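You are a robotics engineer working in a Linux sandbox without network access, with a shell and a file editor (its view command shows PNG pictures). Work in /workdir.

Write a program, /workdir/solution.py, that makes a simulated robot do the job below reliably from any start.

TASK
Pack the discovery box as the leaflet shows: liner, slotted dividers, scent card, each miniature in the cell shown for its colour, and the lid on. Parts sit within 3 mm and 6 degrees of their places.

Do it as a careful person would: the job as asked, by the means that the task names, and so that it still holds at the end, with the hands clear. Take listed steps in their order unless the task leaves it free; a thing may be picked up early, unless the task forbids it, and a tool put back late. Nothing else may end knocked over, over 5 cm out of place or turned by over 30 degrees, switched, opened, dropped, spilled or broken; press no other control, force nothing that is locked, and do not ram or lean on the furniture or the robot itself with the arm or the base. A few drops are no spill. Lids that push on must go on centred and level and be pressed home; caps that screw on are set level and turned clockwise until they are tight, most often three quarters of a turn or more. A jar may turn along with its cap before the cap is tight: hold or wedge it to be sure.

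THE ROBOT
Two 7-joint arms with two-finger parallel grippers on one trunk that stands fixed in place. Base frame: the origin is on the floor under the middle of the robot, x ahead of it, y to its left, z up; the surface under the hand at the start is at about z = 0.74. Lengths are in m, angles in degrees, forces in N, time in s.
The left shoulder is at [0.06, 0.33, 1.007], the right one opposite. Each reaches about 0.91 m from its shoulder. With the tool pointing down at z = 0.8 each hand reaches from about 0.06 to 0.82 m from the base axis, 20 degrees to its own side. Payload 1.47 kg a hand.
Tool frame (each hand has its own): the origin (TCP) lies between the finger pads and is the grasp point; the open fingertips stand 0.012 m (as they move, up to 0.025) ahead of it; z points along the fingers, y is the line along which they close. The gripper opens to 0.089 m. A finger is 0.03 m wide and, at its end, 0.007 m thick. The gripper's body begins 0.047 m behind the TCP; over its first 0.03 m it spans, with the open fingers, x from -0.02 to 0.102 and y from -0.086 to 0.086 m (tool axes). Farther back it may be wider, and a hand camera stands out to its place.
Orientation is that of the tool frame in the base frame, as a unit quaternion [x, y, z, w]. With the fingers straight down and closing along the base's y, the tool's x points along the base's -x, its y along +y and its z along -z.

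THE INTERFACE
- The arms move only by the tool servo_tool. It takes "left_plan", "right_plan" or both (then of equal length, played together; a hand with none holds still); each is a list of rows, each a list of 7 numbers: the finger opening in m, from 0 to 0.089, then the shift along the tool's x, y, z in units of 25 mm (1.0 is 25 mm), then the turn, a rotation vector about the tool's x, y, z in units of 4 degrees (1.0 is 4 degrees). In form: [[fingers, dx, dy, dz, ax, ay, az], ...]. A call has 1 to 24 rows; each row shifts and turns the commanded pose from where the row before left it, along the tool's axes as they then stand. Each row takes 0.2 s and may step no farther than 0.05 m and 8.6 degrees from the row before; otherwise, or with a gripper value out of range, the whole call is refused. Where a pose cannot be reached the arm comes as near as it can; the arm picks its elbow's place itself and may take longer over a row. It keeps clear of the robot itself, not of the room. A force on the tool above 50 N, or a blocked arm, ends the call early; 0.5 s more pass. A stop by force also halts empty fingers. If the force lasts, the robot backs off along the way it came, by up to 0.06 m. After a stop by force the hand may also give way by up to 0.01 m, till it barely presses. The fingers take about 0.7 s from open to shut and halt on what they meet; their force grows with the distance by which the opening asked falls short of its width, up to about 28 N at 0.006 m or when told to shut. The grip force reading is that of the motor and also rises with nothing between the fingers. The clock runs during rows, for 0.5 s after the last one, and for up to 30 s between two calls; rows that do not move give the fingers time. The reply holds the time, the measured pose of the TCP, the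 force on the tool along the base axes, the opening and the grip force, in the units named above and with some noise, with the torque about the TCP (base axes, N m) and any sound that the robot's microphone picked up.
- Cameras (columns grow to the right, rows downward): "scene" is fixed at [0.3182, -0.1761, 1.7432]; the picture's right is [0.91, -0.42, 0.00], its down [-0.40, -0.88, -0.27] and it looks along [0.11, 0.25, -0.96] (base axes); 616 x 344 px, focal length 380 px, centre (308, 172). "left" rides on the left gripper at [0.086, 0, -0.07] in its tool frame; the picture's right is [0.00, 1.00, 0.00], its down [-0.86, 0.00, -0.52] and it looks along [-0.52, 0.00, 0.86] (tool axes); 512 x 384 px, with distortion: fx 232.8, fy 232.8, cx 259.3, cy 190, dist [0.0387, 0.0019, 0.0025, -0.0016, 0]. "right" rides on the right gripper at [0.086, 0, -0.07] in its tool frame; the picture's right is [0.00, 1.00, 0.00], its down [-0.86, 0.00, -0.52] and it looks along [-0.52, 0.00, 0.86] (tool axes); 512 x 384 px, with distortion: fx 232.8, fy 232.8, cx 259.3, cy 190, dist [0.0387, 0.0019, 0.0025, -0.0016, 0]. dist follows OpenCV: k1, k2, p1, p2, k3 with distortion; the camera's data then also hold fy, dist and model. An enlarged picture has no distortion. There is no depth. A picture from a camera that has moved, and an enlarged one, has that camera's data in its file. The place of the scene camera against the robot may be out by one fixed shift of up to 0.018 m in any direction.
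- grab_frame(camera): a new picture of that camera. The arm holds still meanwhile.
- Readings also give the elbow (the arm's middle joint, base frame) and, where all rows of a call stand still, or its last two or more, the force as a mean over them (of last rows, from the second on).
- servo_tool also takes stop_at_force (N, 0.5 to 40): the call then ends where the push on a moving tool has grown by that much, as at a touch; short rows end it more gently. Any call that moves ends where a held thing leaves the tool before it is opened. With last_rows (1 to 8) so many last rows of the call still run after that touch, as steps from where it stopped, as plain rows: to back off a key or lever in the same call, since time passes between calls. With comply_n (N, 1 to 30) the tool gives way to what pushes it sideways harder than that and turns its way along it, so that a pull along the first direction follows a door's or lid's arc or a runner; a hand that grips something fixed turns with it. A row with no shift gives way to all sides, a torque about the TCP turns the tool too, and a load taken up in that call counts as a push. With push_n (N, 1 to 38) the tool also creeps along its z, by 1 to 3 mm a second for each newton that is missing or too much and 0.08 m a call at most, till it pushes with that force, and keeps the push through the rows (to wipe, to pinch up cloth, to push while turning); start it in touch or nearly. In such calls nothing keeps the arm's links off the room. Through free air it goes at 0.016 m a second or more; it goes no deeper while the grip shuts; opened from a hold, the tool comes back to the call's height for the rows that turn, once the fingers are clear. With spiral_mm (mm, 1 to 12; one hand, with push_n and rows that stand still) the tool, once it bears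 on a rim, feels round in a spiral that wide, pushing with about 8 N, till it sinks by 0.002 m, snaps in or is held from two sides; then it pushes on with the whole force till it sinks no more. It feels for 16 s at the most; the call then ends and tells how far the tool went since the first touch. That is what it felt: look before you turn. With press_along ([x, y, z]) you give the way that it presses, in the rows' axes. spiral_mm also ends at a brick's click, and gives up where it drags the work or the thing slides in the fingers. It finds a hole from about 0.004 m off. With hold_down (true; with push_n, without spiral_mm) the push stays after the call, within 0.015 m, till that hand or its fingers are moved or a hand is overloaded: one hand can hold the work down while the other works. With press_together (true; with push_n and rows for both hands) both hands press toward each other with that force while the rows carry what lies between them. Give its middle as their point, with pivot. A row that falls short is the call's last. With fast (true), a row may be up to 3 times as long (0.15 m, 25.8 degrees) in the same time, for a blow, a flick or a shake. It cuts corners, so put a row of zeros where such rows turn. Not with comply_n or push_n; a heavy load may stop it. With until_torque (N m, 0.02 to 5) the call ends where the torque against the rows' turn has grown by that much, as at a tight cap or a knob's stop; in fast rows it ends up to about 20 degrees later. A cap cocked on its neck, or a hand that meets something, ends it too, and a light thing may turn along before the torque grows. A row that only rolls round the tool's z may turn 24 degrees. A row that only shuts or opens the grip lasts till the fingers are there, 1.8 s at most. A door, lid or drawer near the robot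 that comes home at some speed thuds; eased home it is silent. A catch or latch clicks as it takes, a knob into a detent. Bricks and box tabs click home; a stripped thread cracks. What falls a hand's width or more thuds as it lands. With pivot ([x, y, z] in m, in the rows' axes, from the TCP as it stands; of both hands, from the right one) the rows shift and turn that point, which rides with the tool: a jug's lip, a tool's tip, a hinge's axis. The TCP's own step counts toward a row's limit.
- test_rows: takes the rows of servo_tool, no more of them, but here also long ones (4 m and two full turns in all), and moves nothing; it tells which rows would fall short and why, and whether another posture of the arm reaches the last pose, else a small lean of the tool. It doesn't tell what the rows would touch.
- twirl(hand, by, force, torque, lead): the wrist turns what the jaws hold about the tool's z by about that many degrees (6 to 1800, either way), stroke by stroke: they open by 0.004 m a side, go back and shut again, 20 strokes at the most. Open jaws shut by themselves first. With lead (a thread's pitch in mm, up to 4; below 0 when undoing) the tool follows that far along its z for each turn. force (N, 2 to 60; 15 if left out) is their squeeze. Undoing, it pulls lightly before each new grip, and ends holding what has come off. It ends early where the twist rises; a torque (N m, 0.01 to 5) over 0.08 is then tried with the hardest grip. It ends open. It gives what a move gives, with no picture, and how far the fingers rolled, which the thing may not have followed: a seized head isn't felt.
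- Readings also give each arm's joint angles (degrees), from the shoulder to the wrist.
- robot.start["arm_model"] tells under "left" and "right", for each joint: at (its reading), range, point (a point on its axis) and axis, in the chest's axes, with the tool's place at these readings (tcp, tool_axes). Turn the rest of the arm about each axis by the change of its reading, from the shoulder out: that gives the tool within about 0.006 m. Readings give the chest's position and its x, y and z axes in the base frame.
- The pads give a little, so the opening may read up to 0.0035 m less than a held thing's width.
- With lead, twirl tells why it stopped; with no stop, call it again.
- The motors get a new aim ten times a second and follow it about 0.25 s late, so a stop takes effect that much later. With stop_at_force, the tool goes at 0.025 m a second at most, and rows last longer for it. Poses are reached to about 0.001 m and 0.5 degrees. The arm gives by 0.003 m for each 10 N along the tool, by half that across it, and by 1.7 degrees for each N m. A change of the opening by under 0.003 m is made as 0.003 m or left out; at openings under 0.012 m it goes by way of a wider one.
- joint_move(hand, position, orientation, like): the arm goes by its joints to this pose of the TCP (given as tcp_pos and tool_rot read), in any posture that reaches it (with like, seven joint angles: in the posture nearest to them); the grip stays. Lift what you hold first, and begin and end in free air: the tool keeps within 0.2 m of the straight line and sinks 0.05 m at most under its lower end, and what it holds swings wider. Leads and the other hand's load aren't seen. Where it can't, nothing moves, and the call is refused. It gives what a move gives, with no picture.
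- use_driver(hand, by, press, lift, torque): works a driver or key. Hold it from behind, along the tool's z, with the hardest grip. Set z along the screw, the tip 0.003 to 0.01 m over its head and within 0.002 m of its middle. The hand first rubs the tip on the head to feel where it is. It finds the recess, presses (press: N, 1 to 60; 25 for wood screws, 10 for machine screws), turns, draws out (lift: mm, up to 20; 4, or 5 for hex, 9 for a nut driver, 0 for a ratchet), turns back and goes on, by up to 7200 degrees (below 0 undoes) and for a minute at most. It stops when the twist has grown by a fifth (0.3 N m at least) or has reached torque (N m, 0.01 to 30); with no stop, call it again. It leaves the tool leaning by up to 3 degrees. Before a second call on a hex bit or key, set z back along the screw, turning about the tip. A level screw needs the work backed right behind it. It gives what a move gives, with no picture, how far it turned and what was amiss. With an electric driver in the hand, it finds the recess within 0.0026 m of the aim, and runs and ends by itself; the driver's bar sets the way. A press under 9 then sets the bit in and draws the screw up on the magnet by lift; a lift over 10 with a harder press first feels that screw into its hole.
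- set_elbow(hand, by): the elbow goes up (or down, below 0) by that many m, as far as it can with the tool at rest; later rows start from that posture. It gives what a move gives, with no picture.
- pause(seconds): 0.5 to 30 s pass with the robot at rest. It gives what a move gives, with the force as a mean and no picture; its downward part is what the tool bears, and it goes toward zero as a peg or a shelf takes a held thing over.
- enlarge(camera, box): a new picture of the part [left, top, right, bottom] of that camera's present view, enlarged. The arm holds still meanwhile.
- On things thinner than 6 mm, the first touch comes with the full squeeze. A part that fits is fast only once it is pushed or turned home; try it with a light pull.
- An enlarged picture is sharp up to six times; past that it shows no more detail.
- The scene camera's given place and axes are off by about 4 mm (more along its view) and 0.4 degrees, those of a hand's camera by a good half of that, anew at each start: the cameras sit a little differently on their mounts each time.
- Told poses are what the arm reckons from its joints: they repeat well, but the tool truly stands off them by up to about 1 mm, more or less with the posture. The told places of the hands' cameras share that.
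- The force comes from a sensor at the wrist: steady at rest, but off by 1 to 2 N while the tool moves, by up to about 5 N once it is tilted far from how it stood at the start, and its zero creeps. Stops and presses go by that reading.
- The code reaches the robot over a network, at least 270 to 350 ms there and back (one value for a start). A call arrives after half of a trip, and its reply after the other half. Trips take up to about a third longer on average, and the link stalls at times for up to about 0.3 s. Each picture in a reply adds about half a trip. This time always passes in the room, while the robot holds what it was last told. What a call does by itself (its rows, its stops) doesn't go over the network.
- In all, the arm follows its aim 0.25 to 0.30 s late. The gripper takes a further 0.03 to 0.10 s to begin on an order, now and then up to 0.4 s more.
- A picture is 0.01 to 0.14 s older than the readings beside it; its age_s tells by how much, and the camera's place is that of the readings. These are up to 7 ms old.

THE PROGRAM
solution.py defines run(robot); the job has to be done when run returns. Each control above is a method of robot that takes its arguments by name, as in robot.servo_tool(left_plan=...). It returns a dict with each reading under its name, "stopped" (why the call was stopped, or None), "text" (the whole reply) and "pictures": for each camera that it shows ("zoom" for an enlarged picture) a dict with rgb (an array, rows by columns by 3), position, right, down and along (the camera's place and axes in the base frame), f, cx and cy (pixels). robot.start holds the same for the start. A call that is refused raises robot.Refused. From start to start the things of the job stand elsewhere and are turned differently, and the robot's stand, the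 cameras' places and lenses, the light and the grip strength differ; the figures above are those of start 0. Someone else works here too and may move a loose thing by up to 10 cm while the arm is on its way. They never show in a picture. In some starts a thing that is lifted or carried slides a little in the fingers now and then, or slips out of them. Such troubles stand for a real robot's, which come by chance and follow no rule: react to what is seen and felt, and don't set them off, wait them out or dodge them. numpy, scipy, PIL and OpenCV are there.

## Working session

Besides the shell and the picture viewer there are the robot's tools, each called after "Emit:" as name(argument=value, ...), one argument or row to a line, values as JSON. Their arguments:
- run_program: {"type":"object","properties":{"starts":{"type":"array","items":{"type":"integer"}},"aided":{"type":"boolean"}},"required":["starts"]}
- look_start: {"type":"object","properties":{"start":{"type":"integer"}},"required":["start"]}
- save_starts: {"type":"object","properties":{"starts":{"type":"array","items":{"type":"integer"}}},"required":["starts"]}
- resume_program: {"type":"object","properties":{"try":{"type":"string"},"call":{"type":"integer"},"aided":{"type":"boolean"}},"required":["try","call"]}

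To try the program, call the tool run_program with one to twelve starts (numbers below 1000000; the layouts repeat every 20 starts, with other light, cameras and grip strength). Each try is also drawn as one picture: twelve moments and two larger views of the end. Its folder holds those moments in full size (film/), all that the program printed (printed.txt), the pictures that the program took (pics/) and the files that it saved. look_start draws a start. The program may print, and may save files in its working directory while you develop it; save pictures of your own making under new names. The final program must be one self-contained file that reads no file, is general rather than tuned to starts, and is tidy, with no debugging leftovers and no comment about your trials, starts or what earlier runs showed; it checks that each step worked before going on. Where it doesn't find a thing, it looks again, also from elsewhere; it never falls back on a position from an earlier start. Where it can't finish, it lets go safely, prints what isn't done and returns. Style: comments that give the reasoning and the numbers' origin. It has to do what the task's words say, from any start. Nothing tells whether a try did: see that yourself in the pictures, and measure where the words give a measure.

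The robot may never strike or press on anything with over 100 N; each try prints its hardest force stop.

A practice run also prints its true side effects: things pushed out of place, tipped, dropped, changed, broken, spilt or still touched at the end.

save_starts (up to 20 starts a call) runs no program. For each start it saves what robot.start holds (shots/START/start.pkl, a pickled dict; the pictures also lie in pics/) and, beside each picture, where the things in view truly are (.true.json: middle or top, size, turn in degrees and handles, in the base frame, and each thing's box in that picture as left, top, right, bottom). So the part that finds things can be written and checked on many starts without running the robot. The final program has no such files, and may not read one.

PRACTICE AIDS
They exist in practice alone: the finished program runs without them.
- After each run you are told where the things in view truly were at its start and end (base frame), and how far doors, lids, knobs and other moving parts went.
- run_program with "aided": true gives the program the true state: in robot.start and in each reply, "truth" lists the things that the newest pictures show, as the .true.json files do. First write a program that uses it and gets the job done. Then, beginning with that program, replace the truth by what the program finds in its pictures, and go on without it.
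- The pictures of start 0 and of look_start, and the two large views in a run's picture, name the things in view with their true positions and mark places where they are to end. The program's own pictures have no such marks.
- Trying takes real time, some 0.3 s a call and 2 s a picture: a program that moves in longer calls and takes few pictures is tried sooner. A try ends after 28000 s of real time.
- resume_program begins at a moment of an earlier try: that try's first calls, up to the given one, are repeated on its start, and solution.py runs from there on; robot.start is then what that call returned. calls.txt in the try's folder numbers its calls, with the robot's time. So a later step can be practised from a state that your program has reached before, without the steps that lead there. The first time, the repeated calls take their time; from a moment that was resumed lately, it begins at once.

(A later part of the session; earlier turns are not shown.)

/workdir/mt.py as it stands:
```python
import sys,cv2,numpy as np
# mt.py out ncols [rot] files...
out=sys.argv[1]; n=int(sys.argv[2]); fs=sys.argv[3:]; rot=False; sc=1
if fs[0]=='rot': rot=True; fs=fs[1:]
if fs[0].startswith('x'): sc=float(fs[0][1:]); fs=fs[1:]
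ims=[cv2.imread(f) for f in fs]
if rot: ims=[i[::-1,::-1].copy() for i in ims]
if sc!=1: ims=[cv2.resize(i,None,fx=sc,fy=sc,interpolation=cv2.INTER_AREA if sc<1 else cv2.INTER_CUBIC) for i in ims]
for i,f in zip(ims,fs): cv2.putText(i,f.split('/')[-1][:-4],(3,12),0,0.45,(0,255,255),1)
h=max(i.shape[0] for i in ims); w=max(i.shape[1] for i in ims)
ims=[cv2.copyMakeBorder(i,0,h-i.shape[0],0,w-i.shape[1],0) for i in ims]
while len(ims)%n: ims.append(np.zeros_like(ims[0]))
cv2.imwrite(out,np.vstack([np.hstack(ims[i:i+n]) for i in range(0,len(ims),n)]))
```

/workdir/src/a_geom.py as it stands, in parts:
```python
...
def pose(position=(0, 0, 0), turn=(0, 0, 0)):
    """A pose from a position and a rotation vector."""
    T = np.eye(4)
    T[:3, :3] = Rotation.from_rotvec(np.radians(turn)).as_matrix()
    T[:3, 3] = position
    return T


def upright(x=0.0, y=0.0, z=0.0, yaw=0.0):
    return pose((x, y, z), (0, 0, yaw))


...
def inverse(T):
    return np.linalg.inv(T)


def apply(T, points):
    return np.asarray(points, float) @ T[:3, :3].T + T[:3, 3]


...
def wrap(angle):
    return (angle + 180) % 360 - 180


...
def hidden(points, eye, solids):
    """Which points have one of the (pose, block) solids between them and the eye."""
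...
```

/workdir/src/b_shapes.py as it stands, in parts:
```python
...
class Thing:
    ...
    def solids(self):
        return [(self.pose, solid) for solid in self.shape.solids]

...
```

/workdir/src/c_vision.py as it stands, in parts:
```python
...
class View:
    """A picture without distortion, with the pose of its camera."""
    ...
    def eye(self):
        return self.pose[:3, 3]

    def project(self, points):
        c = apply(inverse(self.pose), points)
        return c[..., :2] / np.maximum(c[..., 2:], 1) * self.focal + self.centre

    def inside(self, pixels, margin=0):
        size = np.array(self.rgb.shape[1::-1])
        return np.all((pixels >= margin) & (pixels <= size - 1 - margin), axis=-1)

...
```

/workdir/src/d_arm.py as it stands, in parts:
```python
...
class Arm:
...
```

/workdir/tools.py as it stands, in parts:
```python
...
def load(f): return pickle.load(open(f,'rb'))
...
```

Emit:
run_program(
  starts=[51,52,53,54,55,56,57,58,59],
  aided=true,
)

```text
start 51: the program ran to its end; ended at 46 s after 20 calls; force stops 0; side effects: none; picture: runs/010_start51/film.png
truly, at the start (base frame, m): discovery box middle [0.386, -0.079, 0.757], turned 76.0 degrees; grooved liner middle [0.507, 0.123, 0.76], turned 178.0 degrees; black divider middle [0.257, 0.112, 0.77], turned -69.0 degrees; yellow divider middle [0.312, 0.134, 0.77], turned -69.0 degrees; black divider middle [0.284, 0.123, 0.77], turned -69.0 degrees; yellow divider middle [0.34, 0.145, 0.77], turned -69.0 degrees; scent card middle [0.368, 0.156, 0.773], turned -69.0 degrees; red miniature middle [0.376, -0.523, 0.768], turned 24.0 degrees; orange miniature middle [0.576, -0.304, 0.768], turned -168.0 degrees; yellow miniature middle [0.445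, -0.406, 0.768], turned 2.0 degrees; green miniature middle [0.287, -0.218, 0.768], turned -111.0 degrees; teal miniature middle [0.226, -0.168, 0.768], turned 21.0 degrees; blue miniature middle [0.51, -0.256, 0.768], turned -106.0 degrees; purple miniature middle [0.271, -0.277, 0.768], turned -164.0 degrees; pink miniature middle [0.577, -0.38, 0.768], turned 15.0 degrees; white miniature middle [0.383, -0.26, 0.768], turned 133.0 degrees
truly, at the end (base frame, m): discovery box middle [0.386, -0.079, 0.757], turned 76.0 degrees; grooved liner middle [0.507, 0.123, 0.76], turned 178.0 degrees; black divider middle [0.257, 0.112, 0.77], turned -69.0 degrees; yellow divider middle [0.312, 0.134, 0.77], turned -69.0 degrees; black divider middle [0.284, 0.123, 0.77], turned -69.0 degrees; yellow divider middle [0.34, 0.145, 0.77], turned -69.0 degrees; scent card middle [0.368, 0.156, 0.773], turned -69.0 degrees; red miniature middle [0.376, -0.523, 0.768], turned 24.0 degrees; orange miniature middle [0.576, -0.304, 0.768], turned -168.0 degrees; yellow miniature middle [0.445, -0.406, 0.768], turned 2.0 degrees; green miniature middle [0.287, -0.218, 0.768], turned -111.0 degrees; teal miniature middle [0.226, -0.168, 0.768], turned 21.0 degrees; blue miniature middle [0.51, -0.256, 0.768], turned -106.0 degrees; purple miniature middle [0.271, -0.277, 0.768], turned -164.0 degrees; pink miniature middle [0.577, -0.38, 0.768], turned 15.0 degrees; white miniature middle [0.383, -0.26, 0.768], turned 133.0 degrees

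start 52: the program ran to its end; ended at 46 s after 20 calls; force stops 0; side effects: none; picture: runs/010_start52/film.png
truly, at the start (base frame, m): discovery box middle [0.631, 0.295, 0.755], turned -56.0 degrees; grooved liner middle [0.383, 0.04, 0.761], turned 117.0 degrees; black divider middle [0.375, 0.32, 0.77], turned -112.0 degrees; yellow divider middle [0.431, 0.297, 0.77], turned -112.0 degrees; black divider middle [0.403, 0.309, 0.77], turned -112.0 degrees; yellow divider middle [0.459, 0.286, 0.77], turned -112.0 degrees; scent card middle [0.487, 0.275, 0.773], turned -112.0 degrees; red miniature middle [0.413, -0.334, 0.768], turned 95.0 degrees; orange miniature middle [0.681, -0.127, 0.768], turned -3.0 degrees; yellow miniature middle [0.581, -0.219, 0.768], turned 70.0 degrees; green miniature middle [0.773, -0.186, 0.768], turned 41.0 degrees; teal miniature middle [0.433, -0.274, 0.768], turned -92.0 degrees; blue miniature middle [0.586, -0.157, 0.768], turned -68.0 degrees; purple miniature middle [0.684, -0.026, 0.768], turned 130.0 degrees; pink miniature middle [0.689, -0.338, 0.768], turned -45.0 degrees; white miniature middle [0.633, -0.26, 0.768], turned 0.0 degrees
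truly, at the end (base frame, m): discovery box middle [0.631, 0.295, 0.755], turned -56.0 degrees; grooved liner middle [0.383, 0.04, 0.761], turned 117.0 degrees; black divider middle [0.375, 0.32, 0.77], turned -112.0 degrees; yellow divider middle [0.431, 0.297, 0.77], turned -112.0 degrees; black divider middle [0.403, 0.309, 0.77], turned -112.0 degrees; yellow divider middle [0.459, 0.286, 0.77], turned -112.0 degrees; scent card middle [0.487, 0.275, 0.773], turned -112.0 degrees; red miniature middle [0.413, -0.334, 0.768], turned 95.0 degrees; orange miniature middle [0.681, -0.127, 0.768], turned -3.0 degrees; yellow miniature middle [0.581, -0.219, 0.768], turned 70.0 degrees; green miniature middle [0.773, -0.186, 0.768], turned 41.0 degrees; teal miniature middle [0.433, -0.274, 0.768], turned -92.0 degrees; blue miniature middle [0.586, -0.157, 0.768], turned -68.0 degrees; purple miniature middle [0.684, -0.026, 0.768], turned 130.0 degrees; pink miniature middle [0.689, -0.338, 0.768], turned -45.0 degrees; white miniature middle [0.633, -0.26, 0.768], turned 0.0 degrees

start 53: the program ran to its end; ended at 46 s after 20 calls; force stops 0; side effects: none; picture: runs/010_start53/film.png
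truly, at the start (base frame, m): discovery box middle [0.518, -0.03, 0.757], turned -24.0 degrees; grooved liner middle [0.559, 0.255, 0.76], turned -72.0 degrees; black divider middle [0.316, 0.278, 0.77], turned -100.0 degrees; yellow divider middle [0.375, 0.268, 0.77], turned -100.0 degrees; black divider middle [0.346, 0.273, 0.77], turned -100.0 degrees; yellow divider middle [0.405, 0.262, 0.77], turned -100.0 degrees; scent card middle [0.434, 0.257, 0.773], turned -100.0 degrees; red miniature middle [0.505, -0.29, 0.768], turned 73.0 degrees; orange miniature middle [0.356, -0.344, 0.768], turned -53.0 degrees; yellow miniature middle [0.396, 0.009, 0.769], turned 41.0 degrees; green miniature middle [0.657, 0.128, 0.768], turned -62.0 degrees; teal miniature middle [0.586, -0.282, 0.768], turned -104.0 degrees; blue miniature middle [0.581, -0.42, 0.768], turned 151.0 degrees; purple miniature middle [0.407, 0.084, 0.77], turned 75.0 degrees; pink miniature middle [0.675, -0.296, 0.768], turned -24.0 degrees; white miniature middle [0.546, -0.195, 0.768], turned -168.0 degrees
truly, at the end (base frame, m): discovery box middle [0.518, -0.03, 0.757], turned -24.0 degrees; grooved liner middle [0.559, 0.255, 0.76], turned -72.0 degrees; black divider middle [0.316, 0.278, 0.77], turned -100.0 degrees; yellow divider middle [0.375, 0.268, 0.77], turned -100.0 degrees; black divider middle [0.346, 0.273, 0.77], turned -100.0 degrees; yellow divider middle [0.405, 0.262, 0.77], turned -100.0 degrees; scent card middle [0.434, 0.257, 0.773], turned -100.0 degrees; red miniature middle [0.505, -0.29, 0.768], turned 73.0 degrees; orange miniature middle [0.356, -0.344, 0.768], turned -53.0 degrees; yellow miniature middle [0.396, 0.009, 0.769], turned 41.0 degrees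; green miniature middle [0.657, 0.128, 0.768], turned -62.0 degrees; teal miniature middle [0.586, -0.282, 0.768], turned -104.0 degrees; blue miniature middle [0.581, -0.42, 0.768], turned 151.0 degrees; purple miniature middle [0.407, 0.084, 0.77], turned 75.0 degrees; pink miniature middle [0.675, -0.296, 0.768], turned -24.0 degrees; white miniature middle [0.546, -0.195, 0.768], turned -168.0 degrees

start 54: the program ran to its end; ended at 46 s after 20 calls; force stops 0; side effects: none; picture: runs/010_start54/film.png
truly, at the start (base frame, m): discovery box middle [0.539, 0.049, 0.757], turned -120.0 degrees; grooved liner middle [0.618, 0.267, 0.76], turned 82.0 degrees; black divider middle [0.392, 0.276, 0.77], turned -117.0 degrees; yellow divider middle [0.446, 0.249, 0.77], turned -117.0 degrees; black divider middle [0.419, 0.263, 0.77], turned -117.0 degrees; yellow divider middle [0.472, 0.235, 0.77], turned -117.0 degrees; scent card middle [0.499, 0.222, 0.773], turned -117.0 degrees; red miniature middle [0.583, -0.123, 0.768], turned -63.0 degrees; orange miniature middle [0.496, -0.209, 0.768], turned -19.0 degrees; yellow miniature middle [0.373, 0.12, 0.768], turned -54.0 degrees; green miniature middle [0.561, -0.178, 0.768], turned -173.0 degrees; teal miniature middle [0.343, -0.282, 0.768], turned 34.0 degrees; blue miniature middle [0.712, -0.269, 0.768], turned 157.0 degrees; purple miniature middle [0.341, 0.052, 0.768], turned 64.0 degrees; pink miniature middle [0.615, -0.196, 0.768], turned 76.0 degrees; white miniature middle [0.66, -0.397, 0.768], turned -156.0 degrees
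truly, at the end (base frame, m): discovery box middle [0.539, 0.049, 0.757], turned -120.0 degrees; grooved liner middle [0.618, 0.267, 0.76], turned 82.0 degrees; black divider middle [0.392, 0.276, 0.77], turned -117.0 degrees; yellow divider middle [0.446, 0.249, 0.77], turned -117.0 degrees; black divider middle [0.419, 0.263, 0.77], turned -117.0 degrees; yellow divider middle [0.472, 0.235, 0.77], turned -117.0 degrees; scent card middle [0.499, 0.222, 0.773], turned -117.0 degrees; red miniature middle [0.583, -0.123, 0.768], turned -63.0 degrees; orange miniature middle [0.496, -0.209, 0.768], turned -19.0 degrees; yellow miniature middle [0.373, 0.12, 0.768], turned -54.0 degrees; green miniature middle [0.561, -0.178, 0.768], turned -173.0 degrees; teal miniature middle [0.343, -0.282, 0.768], turned 34.0 degrees; blue miniature middle [0.712, -0.269, 0.768], turned 157.0 degrees; purple miniature middle [0.341, 0.052, 0.768], turned 64.0 degrees; pink miniature middle [0.615, -0.196, 0.768], turned 76.0 degrees; white miniature middle [0.66, -0.397, 0.768], turned -156.0 degrees

start 55: the program ran to its end; ended at 46 s after 20 calls; force stops 0; side effects: none; picture: runs/010_start55/film.png
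truly, at the start (base frame, m): discovery box middle [0.534, -0.142, 0.757], turned 158.0 degrees; grooved liner middle [0.692, 0.238, 0.76], turned 95.0 degrees; black divider middle [0.369, 0.231, 0.77], turned -96.0 degrees; yellow divider middle [0.429, 0.225, 0.77], turned -96.0 degrees; black divider middle [0.399, 0.228, 0.77], turned -96.0 degrees; yellow divider middle [0.459, 0.221, 0.77], turned -96.0 degrees; scent card middle [0.488, 0.218, 0.773], turned -96.0 degrees; red miniature middle [0.485, 0.035, 0.77], turned 132.0 degrees; orange miniature middle [0.567, -0.474, 0.768], turned 99.0 degrees; yellow miniature middle [0.574, -0.292, 0.768], turned 63.0 degrees; green miniature middle [0.543, -0.409, 0.768], turned 82.0 degrees; teal miniature middle [0.332, -0.06, 0.768], turned 117.0 degrees; blue miniature middle [0.356, -0.134, 0.768], turned -27.0 degrees; purple miniature middle [0.468, -0.321, 0.768], turned 76.0 degrees; pink miniature middle [0.385, 0.087, 0.768], turned 169.0 degrees; white miniature middle [0.744, -0.352, 0.768], turned 144.0 degrees
truly, at the end (base frame, m): discovery box middle [0.534, -0.142, 0.757], turned 158.0 degrees; grooved liner middle [0.692, 0.238, 0.76], turned 95.0 degrees; black divider middle [0.369, 0.231, 0.77], turned -96.0 degrees; yellow divider middle [0.429, 0.225, 0.77], turned -96.0 degrees; black divider middle [0.399, 0.228, 0.77], turned -96.0 degrees; yellow divider middle [0.459, 0.221, 0.77], turned -96.0 degrees; scent card middle [0.488, 0.218, 0.773], turned -96.0 degrees; red miniature middle [0.485, 0.035, 0.77], turned 132.0 degrees; orange miniature middle [0.567, -0.474, 0.768], turned 99.0 degrees; yellow miniature middle [0.574, -0.292, 0.768], turned 63.0 degrees; green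 miniature middle [0.543, -0.409, 0.768], turned 82.0 degrees; teal miniature middle [0.332, -0.06, 0.768], turned 117.0 degrees; blue miniature middle [0.356, -0.134, 0.768], turned -27.0 degrees; purple miniature middle [0.468, -0.321, 0.768], turned 76.0 degrees; white miniature middle [0.744, -0.352, 0.768], turned 144.0 degrees; ribboned lid middle [0.346, -0.285, 0.769], turned 148.0 degrees

start 56: the program ran to its end; ended at 46 s after 20 calls; force stops 0; side effects: none; picture: runs/010_start56/film.png
truly, at the start (base frame, m): discovery box middle [0.494, -0.008, 0.757], turned 112.0 degrees; grooved liner middle [0.653, 0.211, 0.76], turned -174.0 degrees; black divider middle [0.44, 0.189, 0.77], turned -85.0 degrees; yellow divider middle [0.5, 0.194, 0.77], turned -85.0 degrees; black divider middle [0.47, 0.192, 0.77], turned -85.0 degrees; yellow divider middle [0.53, 0.197, 0.77], turned -85.0 degrees; scent card middle [0.56, 0.2, 0.773], turned -85.0 degrees; red miniature middle [0.606, -0.293, 0.768], turned 67.0 degrees; orange miniature middle [0.701, -0.356, 0.768], turned 1.0 degrees; yellow miniature middle [0.646, 0.085, 0.768], turned 54.0 degrees; green miniature middle [0.568, -0.131, 0.77], turned -8.0 degrees; teal miniature middle [0.581, -0.455, 0.768], turned 137.0 degrees; blue miniature middle [0.607, -0.038, 0.77], turned -170.0 degrees; purple miniature middle [0.404, -0.381, 0.768], turned 106.0 degrees; pink miniature middle [0.761, -0.371, 0.768], turned 123.0 degrees; white miniature middle [0.545, -0.317, 0.768], turned 97.0 degrees
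truly, at the end (base frame, m): discovery box middle [0.494, -0.008, 0.757], turned 112.0 degrees; grooved liner middle [0.653, 0.211, 0.76], turned -174.0 degrees; black divider middle [0.44, 0.189, 0.77], turned -85.0 degrees; yellow divider middle [0.5, 0.194, 0.77], turned -85.0 degrees; black divider middle [0.47, 0.192, 0.77], turned -85.0 degrees; yellow divider middle [0.53, 0.197, 0.77], turned -85.0 degrees; scent card middle [0.56, 0.2, 0.773], turned -85.0 degrees; red miniature middle [0.606, -0.293, 0.768], turned 67.0 degrees; orange miniature middle [0.701, -0.356, 0.768], turned 1.0 degrees; yellow miniature middle [0.646, 0.085, 0.768], turned 54.0 degrees; green miniature middle [0.568, -0.131, 0.77], turned -8.0 degrees; teal miniature middle [0.581, -0.455, 0.768], turned 137.0 degrees; blue miniature middle [0.607, -0.038, 0.77], turned -170.0 degrees; purple miniature middle [0.404, -0.381, 0.768], turned 106.0 degrees; pink miniature middle [0.761, -0.371, 0.768], turned 123.0 degrees; white miniature middle [0.545, -0.317, 0.768], turned 97.0 degrees

start 57: the program ran to its end; ended at 46 s after 20 calls; force stops 0; side effects: none; picture: runs/010_start57/film.png
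truly, at the start (base frame, m): discovery box middle [0.522, 0.139, 0.757], turned 9.0 degrees; grooved liner middle [0.593, 0.313, 0.76], turned 173.0 degrees; black divider middle [0.378, 0.328, 0.77], turned -86.0 degrees; yellow divider middle [0.437, 0.331, 0.77], turned -86.0 degrees; black divider middle [0.407, 0.329, 0.77], turned -86.0 degrees; yellow divider middle [0.467, 0.333, 0.77], turned -86.0 degrees; scent card middle [0.497, 0.335, 0.773], turned -86.0 degrees; red miniature middle [0.627, -0.197, 0.768], turned 153.0 degrees; orange miniature middle [0.701, 0.14, 0.768], turned -78.0 degrees; yellow miniature middle [0.365, 0.171, 0.768], turned -40.0 degrees; green miniature middle [0.594, -0.037, 0.77], turned -74.0 degrees; teal miniature middle [0.586, -0.325, 0.768], turned 91.0 degrees; blue miniature middle [0.416, -0.261, 0.768], turned 77.0 degrees; purple miniature middle [0.406, -0.316, 0.768], turned 103.0 degrees; pink miniature middle [0.674, -0.063, 0.768], turned -3.0 degrees; white miniature middle [0.531, -0.305, 0.768], turned -130.0 degrees
truly, at the end (base frame, m): discovery box middle [0.522, 0.139, 0.757], turned 9.0 degrees; grooved liner middle [0.593, 0.313, 0.76], turned 173.0 degrees; black divider middle [0.378, 0.328, 0.77], turned -86.0 degrees; yellow divider middle [0.437, 0.331, 0.77], turned -86.0 degrees; black divider middle [0.407, 0.329, 0.77], turned -86.0 degrees; yellow divider middle [0.467, 0.333, 0.77], turned -86.0 degrees; scent card middle [0.497, 0.335, 0.773], turned -86.0 degrees; red miniature middle [0.627, -0.197, 0.768], turned 153.0 degrees; orange miniature middle [0.701, 0.14, 0.768], turned -78.0 degrees; yellow miniature middle [0.365, 0.171, 0.768], turned -40.0 degrees; green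 miniature middle [0.594, -0.037, 0.77], turned -74.0 degrees; teal miniature middle [0.586, -0.325, 0.768], turned 91.0 degrees; blue miniature middle [0.416, -0.261, 0.768], turned 77.0 degrees; purple miniature middle [0.406, -0.316, 0.768], turned 103.0 degrees; pink miniature middle [0.674, -0.063, 0.768], turned -3.0 degrees; white miniature middle [0.531, -0.305, 0.768], turned -130.0 degrees

start 58: the program ran to its end; ended at 46 s after 20 calls; force stops 0; side effects: none; picture: runs/010_start58/film.png
truly, at the start (base frame, m): discovery box middle [0.368, 0.015, 0.756], turned -54.0 degrees; grooved liner middle [0.596, 0.173, 0.76], turned -178.0 degrees; black divider middle [0.347, 0.182, 0.77], turned -79.0 degrees; yellow divider middle [0.406, 0.194, 0.77], turned -79.0 degrees; black divider middle [0.377, 0.188, 0.77], turned -79.0 degrees; yellow divider middle [0.436, 0.199, 0.77], turned -79.0 degrees; scent card middle [0.465, 0.205, 0.773], turned -79.0 degrees; red miniature middle [0.606, -0.25, 0.768], turned 94.0 degrees; orange miniature middle [0.636, 0.001, 0.768], turned -22.0 degrees; yellow miniature middle [0.419, -0.425, 0.768], turned -20.0 degrees; green miniature middle [0.495, -0.212, 0.768], turned 93.0 degrees; teal miniature middle [0.483, -0.051, 0.77], turned -178.0 degrees; blue miniature middle [0.608, -0.198, 0.768], turned -123.0 degrees; purple miniature middle [0.535, -0.302, 0.768], turned 57.0 degrees; pink miniature middle [0.546, -0.19, 0.768], turned 45.0 degrees; white miniature middle [0.666, -0.332, 0.768], turned 6.0 degrees
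truly, at the end (base frame, m): discovery box middle [0.368, 0.015, 0.756], turned -54.0 degrees; grooved liner middle [0.596, 0.173, 0.76], turned -178.0 degrees; black divider middle [0.347, 0.182, 0.77], turned -79.0 degrees; yellow divider middle [0.406, 0.194, 0.77], turned -79.0 degrees; black divider middle [0.377, 0.188, 0.77], turned -79.0 degrees; yellow divider middle [0.436, 0.199, 0.77], turned -79.0 degrees; scent card middle [0.465, 0.205, 0.773], turned -79.0 degrees; red miniature middle [0.606, -0.25, 0.768], turned 94.0 degrees; orange miniature middle [0.636, 0.001, 0.768], turned -22.0 degrees; yellow miniature middle [0.419, -0.425, 0.768], turned -20.0 degrees; green miniature middle [0.495, -0.212, 0.768], turned 93.0 degrees; teal miniature middle [0.483, -0.051, 0.77], turned -178.0 degrees; blue miniature middle [0.608, -0.198, 0.768], turned -123.0 degrees; purple miniature middle [0.535, -0.302, 0.768], turned 57.0 degrees; pink miniature middle [0.546, -0.19, 0.768], turned 45.0 degrees; white miniature middle [0.666, -0.332, 0.768], turned 6.0 degrees

start 59: the program ran to its end; ended at 47 s after 20 calls; force stops 0; side effects: none; picture: runs/010_start59/film.png
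truly, at the start (base frame, m): discovery box middle [0.377, 0.122, 0.757], turned 130.0 degrees; grooved liner middle [0.605, 0.323, 0.76], turned 132.0 degrees; black divider middle [0.338, 0.302, 0.77], turned -78.0 degrees; yellow divider middle [0.397, 0.315, 0.77], turned -78.0 degrees; black divider middle [0.368, 0.309, 0.77], turned -78.0 degrees; yellow divider middle [0.426, 0.321, 0.77], turned -78.0 degrees; scent card middle [0.456, 0.328, 0.773], turned -78.0 degrees; red miniature middle [0.346, -0.099, 0.768], turned 48.0 degrees; orange miniature middle [0.569, -0.107, 0.768], turned 34.0 degrees; yellow miniature middle [0.45, -0.136, 0.768], turned -24.0 degrees; green miniature middle [0.648, -0.053, 0.768], turned 41.0 degrees; teal miniature middle [0.509, -0.131, 0.768], turned -66.0 degrees; blue miniature middle [0.717, -0.275, 0.768], turned 139.0 degrees; purple miniature middle [0.581, 0.13, 0.77], turned 13.0 degrees; pink miniature middle [0.557, -0.208, 0.768], turned -106.0 degrees; white miniature middle [0.539, 0.068, 0.77], turned 173.0 degrees
truly, at the end (base frame, m): discovery box middle [0.377, 0.122, 0.757], turned 130.0 degrees; grooved liner middle [0.605, 0.323, 0.76], turned 132.0 degrees; black divider middle [0.338, 0.302, 0.77], turned -78.0 degrees; yellow divider middle [0.397, 0.315, 0.77], turned -78.0 degrees; black divider middle [0.368, 0.309, 0.77], turned -78.0 degrees; yellow divider middle [0.426, 0.321, 0.77], turned -78.0 degrees; scent card middle [0.456, 0.328, 0.773], turned -78.0 degrees; red miniature middle [0.346, -0.099, 0.768], turned 48.0 degrees; orange miniature middle [0.569, -0.107, 0.768], turned 34.0 degrees; yellow miniature middle [0.45, -0.136, 0.768], turned -24.0 degrees; green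 miniature middle [0.648, -0.053, 0.768], turned 41.0 degrees; teal miniature middle [0.509, -0.131, 0.768], turned -66.0 degrees; blue miniature middle [0.717, -0.275, 0.768], turned 139.0 degrees; purple miniature middle [0.581, 0.13, 0.77], turned 13.0 degrees; pink miniature middle [0.557, -0.208, 0.768], turned -106.0 degrees; white miniature middle [0.539, 0.068, 0.77], turned 173.0 degrees
```

```bash
cd /workdir; mkdir -p sv; for d in runs/008_* runs/009_* runs/010_*; do n=${d##*start}; l=$((n%20)); ln -sfn ../$d/pics sv/$l; done; ls sv/5/ | tr '\n' ' '; python3 mt.py v/a.png 5 x0.6 $(for l in $(seq 0 19); do ls sv/$l/*left.png | sed -n 5p; done)
```

```text
000_left.json 000_left.png 000_right.json 000_right.png 000_scene.json 000_scene.png 009_left.json 009_left.png 011_left.json 011_left.png 014_left.json 014_left.png 016_left.json 016_left.png 020_right.json 020_right.png 023_right.json 023_right.png 025_right.json 025_right.png 
```

View /workdir/v/a.png

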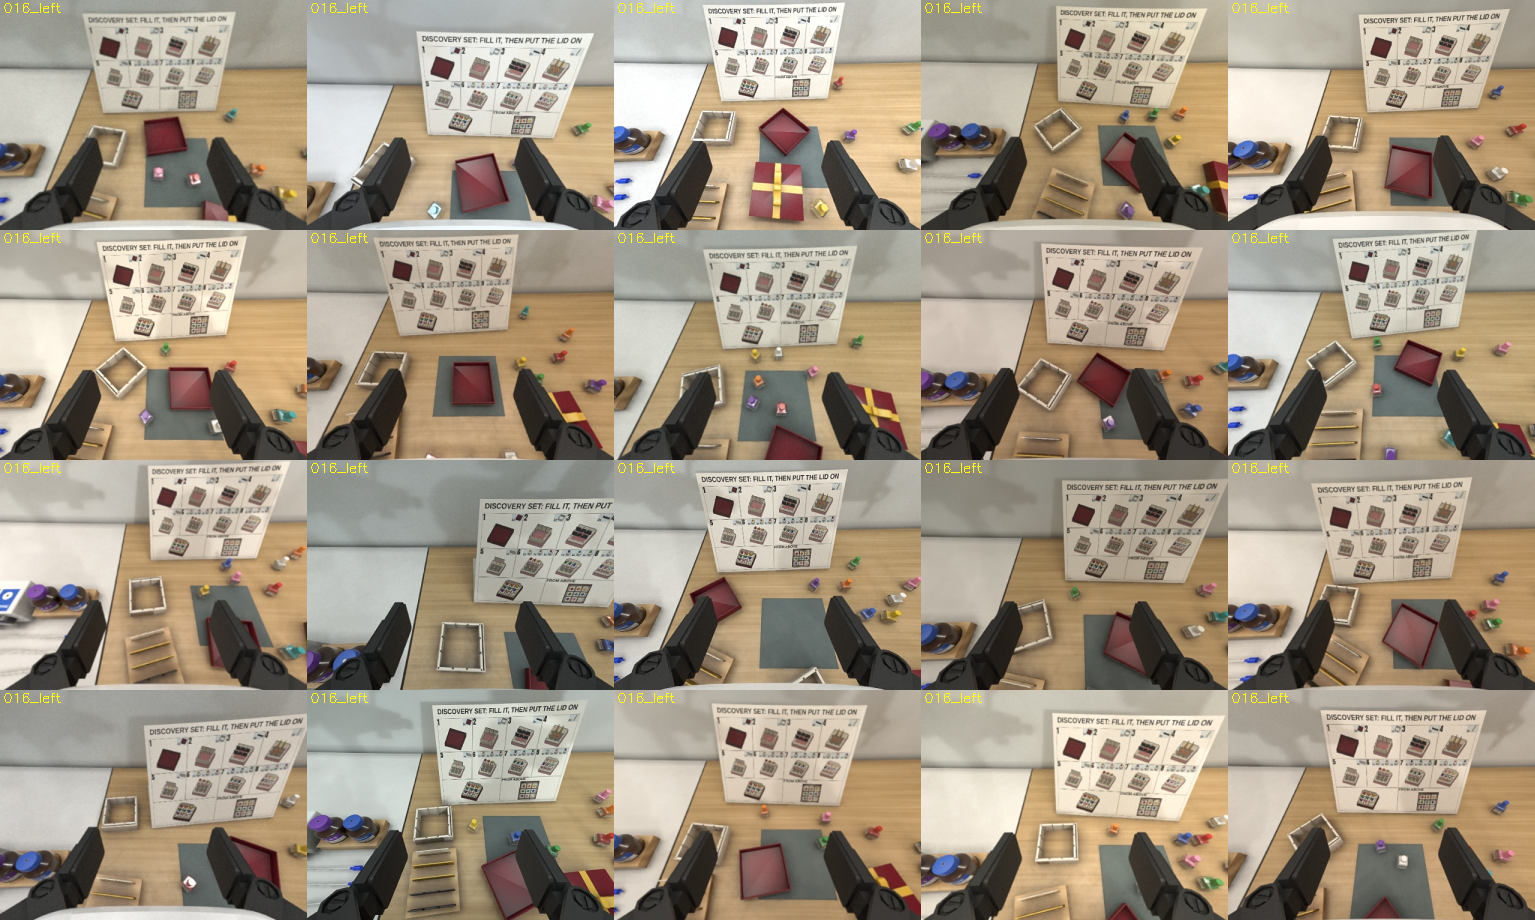

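```bash
cd /workdir; cat > dev.py <<'EOF'
import json,glob,sys,os,pickle,time
_src=''.join(open(f).read() for f in sorted(glob.glob('src/[a-z]_*.py')))
exec(compile(_src,'solution','exec'))
def load_pic(png):
    d=json.load(open(png[:-4]+'.json')); d['rgb']=cv2.imread(png)[:,:,::-1].copy(); return d
def truth_of(layout):
    return json.load(open(f'shots/{layout}/pics/000_scene.true.json'))['things']
def hand_solids(pic,gap=88.8):
    # tool pose from the told camera pose
    axes=np.column_stack([pic[k] for k in ('right','down','along')]); C=np.eye(4); C[:3,:3]=axes; C[:3,3]=1000*np.array(pic['position'])
    M=np.eye(4); M[:3,:3]=Rotation.from_matrix(np.array([[0,1,0],[-.857,0,-.515],[-.515,0,.857]]).T).as_matrix(); M[:3,3]=(86,0,-70)
    class A: pass
    a=A(); a.gap=gap; a.pose=C@inverse(M); return Arm.solids(a)
def survey_views(layout):
    fs=sorted(f for f in glob.glob(f'sv/{layout}/*.png') if '/000_' not in f)
    return [View(p,solids=hand_solids(p)) for p in map(load_pic,fs)]
EOF
python3 -c "
from dev import *
vs=survey_views(6)
ims=[cv2.resize(vs[i].rgb[:220,60:460,::-1],None,fx=2,fy=2,interpolation=cv2.INTER_CUBIC) for i in (1,2,3,5)]
cv2.imwrite('v/a.png',np.vstack([np.hstack(ims[:2]),np.hstack(ims[2:])]))
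"
```

```text
(no output)
```

View /workdir/v/a.png

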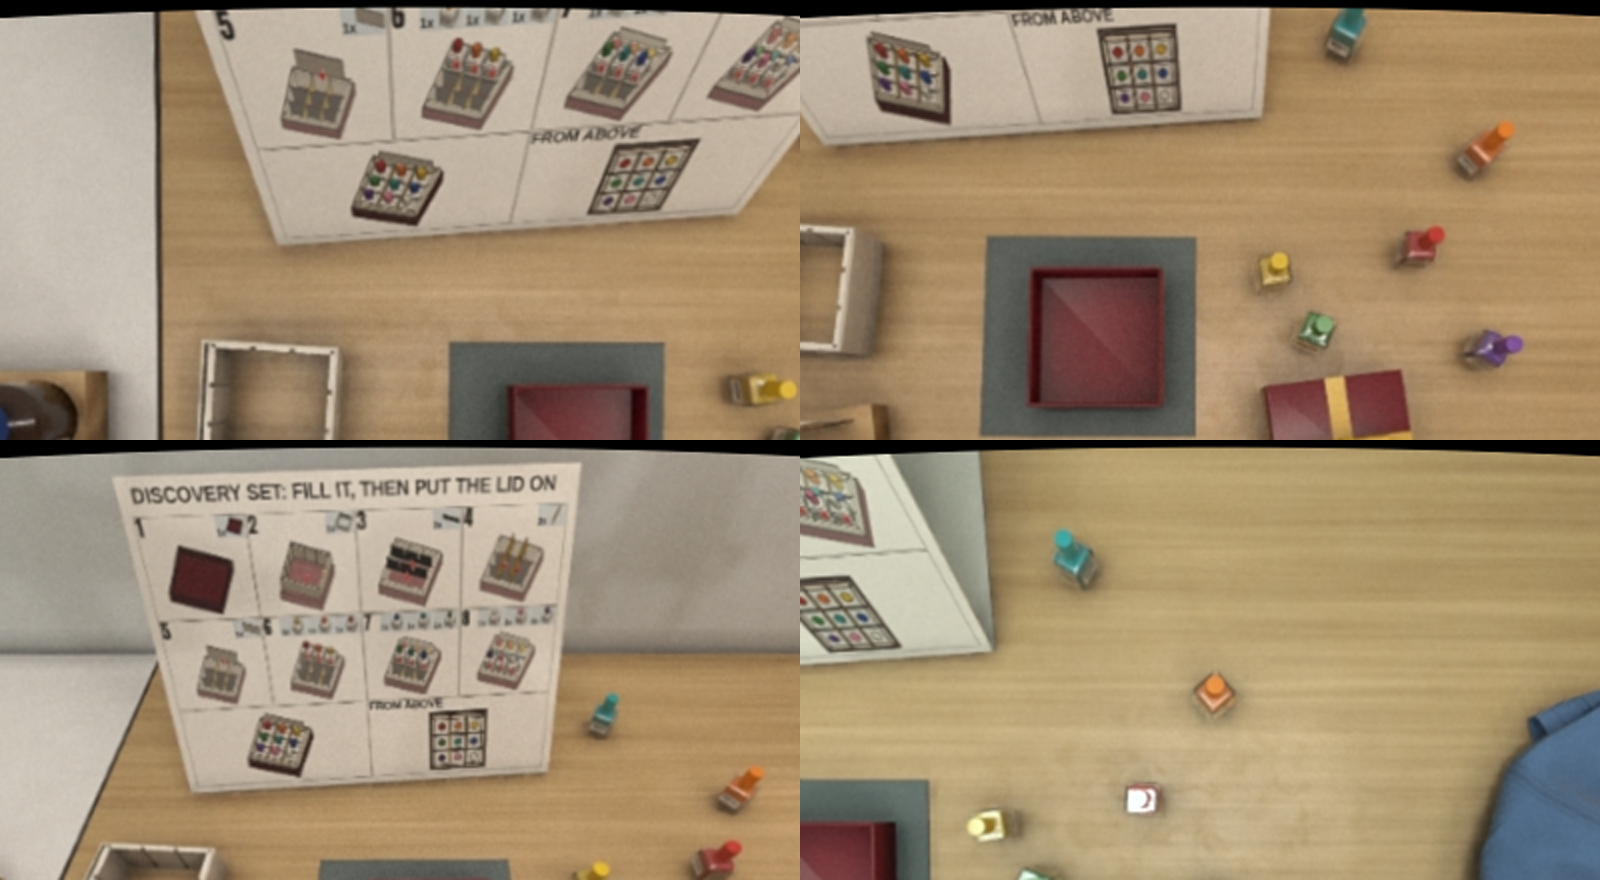

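```bash
cd /workdir; python3 -c "
from dev import *
vs=survey_views(6)
obs={1:{'BL':(279,244),'BR':(737,213),'p3':(587,213),'p2':(699,139)},2:{'BL':(26,145),'BR':(460,117),'p1':(297,29),'p2':(378,24),'p3':(315,114),'p4':(381,110)},3:{'BL':(192,353),'BR':(549,332),'TL':(113,37),'TR':(581,23),'p1':(429,272),'p2':(488,269),'p3':(431,329),'p4':(486,327)},5:{'BR':(192,212)}}
def f(p):
    x,y,z,yaw,sl,W,H,u0,u1,v0,v1=p
    T=upright(x,y,z,yaw)@pose(turn=(-sl,0,0))
    P={'BL':(-W/2,0,0),'BR':(W/2,0,0),'TL':(-W/2,0,H),'TR':(W/2,0,H),'p1':(u0,0,v1),'p2':(u1,0,v1),'p3':(u0,0,v0),'p4':(u1,0,v0)}
    r=[]
    for i,o in obs.items():
        for k,px in o.items(): r+=list(vs[i].project(apply(T,P[k]))-(np.array(px)/2+(60,0)-.25))
    return r
s=optimize.least_squares(f,[800,150,740,-86,30,400,300,60,130,10,80]); print(np.round(s.x,1),np.abs(s.fun).max())
"
```

```text
[799.2 150.7 744.2 -85.9  29.7 421.2 301.8  69.1 134.2  11.3  79.1] 0.9664980423259948
```

```bash
cd /workdir; cat > t1.py <<'EOF'
from dev import *
def wood(v):
    hsv=cv2.cvtColor(v.rgb,cv2.COLOR_RGB2HSV_FULL).reshape(-1,3).astype(float)
    h=hsv[:,0]*360/256; s=hsv[:,1]/255
    m=(h>20)&(h<60)&(s>.22)&(s<.65)&(hsv[:,2]>70)
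    return np.median(v.rgb.reshape(-1,3)[m],0),m.mean()
rows=[]
names='red orange yellow green teal blue purple pink white'.split()
tiles={n:[] for n in names}
for l in range(20):
    vs=survey_views(l); tr=truth_of(l)
    ws=[wood(v) for v in vs]
    print(l,' '.join(f'{w[0]:.0f},{w[1]/w[0]:.2f},{w[2]/w[0]:.2f}' for w,_ in (ws[1],ws[2],ws[4],ws[5],ws[6])))
    for t in tr:
        if 'miniature' in t['name']:
            c=1000*np.array(t['centre'])
            for v,(w,_) in zip(vs,ws):
                u=v.project(c[None])[0]
                if v.inside(u,20) and not hidden(c[None],v.eye,v.solids)[0]:
                    im=np.clip(v.rgb/w*(200,165,115),0,255).astype(np.uint8)
                    tiles[t['name'].split()[0]].append(cv2.getRectSubPix(im,(36,36),tuple(u.tolist())))
out=np.vstack([np.hstack((tiles[n]*3)[k*28:k*28+28]) for n in names for k in (0,1)])
cv2.imwrite('v/a.png',cv2.resize(out[:,:,::-1],None,fx=1.5,fy=1.5,interpolation=cv2.INTER_CUBIC))
print({n:len(t) for n,t in tiles.items()})
EOF
python3 t1.py
```

```text
0 169,0.86,0.63 175,0.85,0.61 180,0.83,0.59 169,0.82,0.57 175,0.83,0.58
1 184,0.88,0.68 179,0.87,0.65 223,0.81,0.60 203,0.80,0.59 181,0.81,0.59
2 185,0.87,0.67 234,0.86,0.65 219,0.84,0.63 217,0.83,0.61 215,0.83,0.62
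3 148,0.83,0.59 177,0.83,0.58 183,0.86,0.61 179,0.85,0.58 140,0.86,0.60
4 165,0.82,0.58 191,0.83,0.59 198,0.85,0.63 196,0.84,0.61 190,0.84,0.62
5 180,0.83,0.59 192,0.82,0.58 199,0.84,0.62 204,0.84,0.61 189,0.84,0.61
6 158,0.82,0.58 169,0.80,0.56 161,0.88,0.64 175,0.87,0.61 174,0.88,0.63
7 173,0.86,0.63 186,0.86,0.62 188,0.87,0.66 174,0.86,0.63 182,0.87,0.64
8 160,0.81,0.58 181,0.80,0.57 154,0.84,0.60 136,0.83,0.59 137,0.84,0.59
9 154,0.86,0.64 189,0.86,0.63 184,0.85,0.62 180,0.84,0.60 173,0.84,0.61
10 169,0.82,0.60 180,0.82,0.59 177,0.84,0.63 161,0.83,0.61 160,0.83,0.62
11 139,0.87,0.65 151,0.87,0.65 165,0.84,0.60 160,0.83,0.59 157,0.84,0.61
12 171,0.85,0.63 162,0.85,0.61 173,0.83,0.63 162,0.83,0.61 189,0.84,0.62
13 169,0.83,0.58 161,0.82,0.57 193,0.81,0.57 172,0.81,0.56 175,0.81,0.57
14 157,0.82,0.58 169,0.80,0.56 182,0.84,0.60 203,0.84,0.59 210,0.84,0.59
15 162,0.83,0.62 167,0.84,0.61 156,0.82,0.62 154,0.82,0.60 158,0.82,0.61
16 145,0.88,0.66 173,0.88,0.65 165,0.85,0.62 158,0.85,0.61 148,0.85,0.61
17 170,0.82,0.59 172,0.81,0.56 183,0.81,0.58 171,0.81,0.56 185,0.81,0.56
18 167,0.83,0.59 185,0.82,0.58 217,0.85,0.63 206,0.85,0.62 193,0.85,0.63
19 177,0.81,0.58 181,0.81,0.56 202,0.85,0.63 191,0.85,0.63 200,0.85,0.62
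{'red': 87, 'orange': 83, 'yellow': 77, 'green': 80, 'teal': 76, 'blue': 75, 'purple': 86, 'pink': 81, 'white': 79}
```

View /workdir/v/a.png

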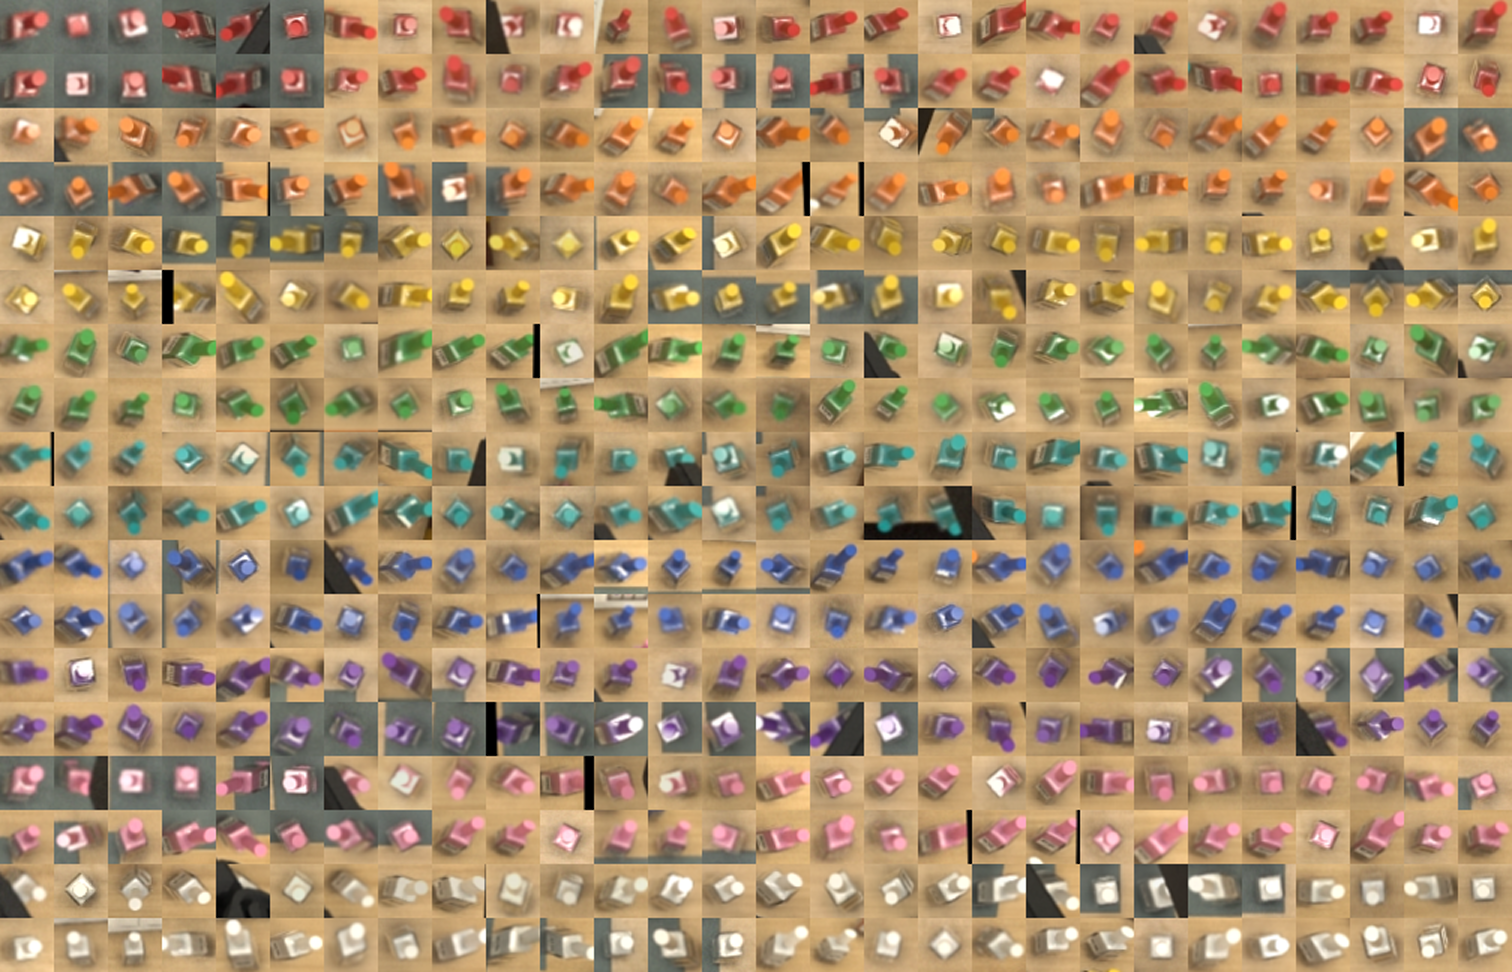

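```bash
cd /workdir; cat > t1.py <<'EOF'
from dev import *
from collections import defaultdict
def wood(v):
    hsv=cv2.cvtColor(v.rgb,cv2.COLOR_RGB2HSV_FULL).reshape(-1,3).astype(float)
    h=hsv[:,0]*360/256; s=hsv[:,1]/255
    m=(h>30)&(h<55)&(s>.25)&(s<.55)&(hsv[:,2]>70)
    return np.median(v.rgb.reshape(-1,3)[m],0)
S=defaultdict(list)
for l in range(20):
    vs=survey_views(l); tr=truth_of(l)
    for v in vs:
        im=cv2.GaussianBlur(v.rgb.astype(np.float32),(0,0),.7)/wood(v)*(1,.85,.64)
        hsv=cv2.cvtColor(im.astype(np.float32),cv2.COLOR_RGB2HSV)
        def add(n,P,best=False):
            P=np.array(P); u=v.project(P)
            ok=v.inside(u,12)&~hidden(P,v.eye,v.solids)
            sl=np.degrees(np.arctan2(np.linalg.norm(P[0,:2]-v.eye[:2]),v.eye[2]-P[0,2]))
            if ok.all() and 15<sl<50:
                c=np.array([hsv[int(round(b)),int(round(a))] for a,b in u])
                if best: c=c[[np.argmax(c[:,1]) if 'white' not in n else np.argmax(c[:,2])]]
                S[n]+=list(c)
        for t in tr:
            c=1000*np.array(t['centre']); T=upright(*c,t['yaw']); n=t['name']
            if 'miniature' in n:
                add(n+' cap',[c+(0,0,26)]); add(n+' core',[c+(0,0,0)])
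            if 'box' in n: add('box',apply(T,[(30,30,-12),(-30,30,-12),(0,0,-12),(0,-30,-12)])); add('wood/mat',apply(T,[(90,0,-15),(-90,0,-15),(0,90,-15),(0,-90,-15)]))
            if 'liner' in n: add('liner',apply(T,[(51.5,0,20),(-51.5,0,20),(0,-54.4,20),(0,48,20)]))
            if 'divider' in n and abs(apply(inverse(T),v.eye)[1])>100: add(n,apply(T,[(0,0,8),(30,0,8),(-30,0,8)]))
for n,c in sorted(S.items()):
    c=np.array(c); 
    if n[:3] in('red','box','pin'): c[:,0]=wrap(c[:,0])
    q=np.percentile(c,[5,25,50,75,95],axis=0)
    print(f'{n:24s}{len(c):4d} h',np.round(q[:,0]).astype(int),'s',np.round(q[:,1],2),'v',np.round(q[:,2],2))
EOF
python3 t1.py
```

```text
black divider             99 h [26 29 32 33 38] s [0.25 0.31 0.34 0.37 0.44] v [0.14 0.16 0.18 0.22 0.28]
blue miniature cap        61 h [223 224 225 226 229] s [0.43 0.52 0.59 0.64 0.68] v [0.73 0.92 1.01 1.07 1.25]
blue miniature core       69 h [226 227 229 230 234] s [0.25 0.43 0.47 0.51 0.57] v [0.54 0.62 0.69 0.77 0.98]
box                      288 h [-8 -7 -6 -5 -3] s [0.28 0.38 0.48 0.59 0.66] v [0.54 0.6  0.66 0.71 0.8 ]
green miniature cap       72 h [103 115 119 121 144] s [0.13 0.38 0.45 0.48 0.53] v [0.66 0.83 0.89 0.93 1.36]
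green miniature core      74 h [ 96 101 108 118 124] s [0.23 0.3  0.4  0.47 0.52] v [0.51 0.56 0.62 0.71 0.82]
liner                    224 h [31 33 35 37 44] s [0.05 0.08 0.1  0.14 0.22] v [0.81 1.01 1.17 1.25 1.33]
orange miniature cap      70 h [22 25 26 28 30] s [0.33 0.6  0.7  0.75 0.82] v [0.95 1.2  1.27 1.32 1.42]
orange miniature core     72 h [20 22 23 24 26] s [0.47 0.58 0.68 0.76 0.81] v [0.77 0.87 0.93 1.02 1.14]
pink miniature cap        63 h [-38 -26 -25 -22 -16] s [0.14 0.29 0.32 0.36 0.38] v [1.12 1.22 1.3  1.35 1.43]
pink miniature core       76 h [-24 -21 -18 -13  -9] s [0.24 0.34 0.38 0.41 0.43] v [0.8  0.87 0.93 1.   1.2 ]
purple miniature cap      70 h [263 269 270 272 280] s [0.17 0.41 0.5  0.54 0.6 ] v [0.72 0.85 0.94 1.   1.21]
purple miniature core     71 h [264 267 274 281 286] s [0.28 0.36 0.41 0.45 0.51] v [0.5  0.54 0.62 0.74 0.86]
red miniature cap         67 h [-3  1  2  3  7] s [0.24 0.57 0.64 0.69 0.74] v [0.82 1.05 1.09 1.16 1.27]
red miniature core        70 h [-1  2  3  7  9] s [0.31 0.5  0.59 0.67 0.71] v [0.65 0.72 0.78 0.84 1.06]
teal miniature cap        59 h [169 180 182 183 185] s [0.12 0.43 0.57 0.63 0.68] v [0.76 0.83 0.89 0.99 1.15]
teal miniature core       64 h [169 175 178 181 185] s [0.24 0.41 0.44 0.48 0.52] v [0.51 0.57 0.61 0.7  0.87]
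white miniature cap       61 h [ 26  36  50 188 325] s [0.01 0.01 0.02 0.04 0.12] v [0.98 1.24 1.32 1.37 1.42]
white miniature core      61 h [25 33 37 40 56] s [0.01 0.04 0.08 0.11 0.17] v [0.83 0.91 0.96 1.08 1.2 ]
wood/mat                 184 h [ 32  34  36 169 188] s [0.07 0.08 0.29 0.34 0.38] v [0.53 0.58 0.85 1.01 1.07]
yellow divider           129 h [36 38 39 39 40] s [0.53 0.68 0.74 0.77 0.81] v [0.42 0.47 0.53 0.63 0.87]
yellow miniature cap      67 h [46 47 48 48 51] s [0.44 0.63 0.71 0.75 0.79] v [1.03 1.16 1.25 1.32 1.42]
yellow miniature core     72 h [42 43 44 45 46] s [0.42 0.61 0.71 0.76 0.82] v [0.76 0.84 0.9  0.98 1.12]
```

```bash
cd /workdir; for r in 002_start1 003_start6 004_start6 005_start6 006_start6; do echo $r: $(ls runs/$r/pics | grep png | grep -v 000_ | tr '\n' ' ' | sed 's/.png//g'); done; python3 mt.py v/a.png 8 rot x0.37 $(ls runs/00[2456]*/pics/*zoom.png | head -64)
```

```text
002_start1:
003_start6: 004_left 005_zoom 006_zoom
004_start6: 004_left 005_zoom 006_zoom 007_zoom 008_zoom 009_zoom 010_zoom 011_zoom 012_zoom 014_zoom 018_left 019_zoom 021_left 022_zoom 025_left 026_zoom 030_left 031_zoom 035_right 036_zoom 037_zoom
005_start6: 004_zoom 006_zoom 007_zoom 008_zoom 009_zoom 012_zoom 013_zoom 014_zoom 016_zoom 018_zoom 021_zoom 023_zoom 026_zoom 028_zoom 031_zoom 033_zoom 036_zoom 038_zoom 041_zoom 065_zoom 068_zoom 071_zoom 073_zoom 076_zoom 078_zoom 081_zoom 083_zoom 086_zoom
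006_start6: 096_zoom 099_zoom 101_zoom 102_left 104_zoom 107_zoom 108_left 110_zoom
```

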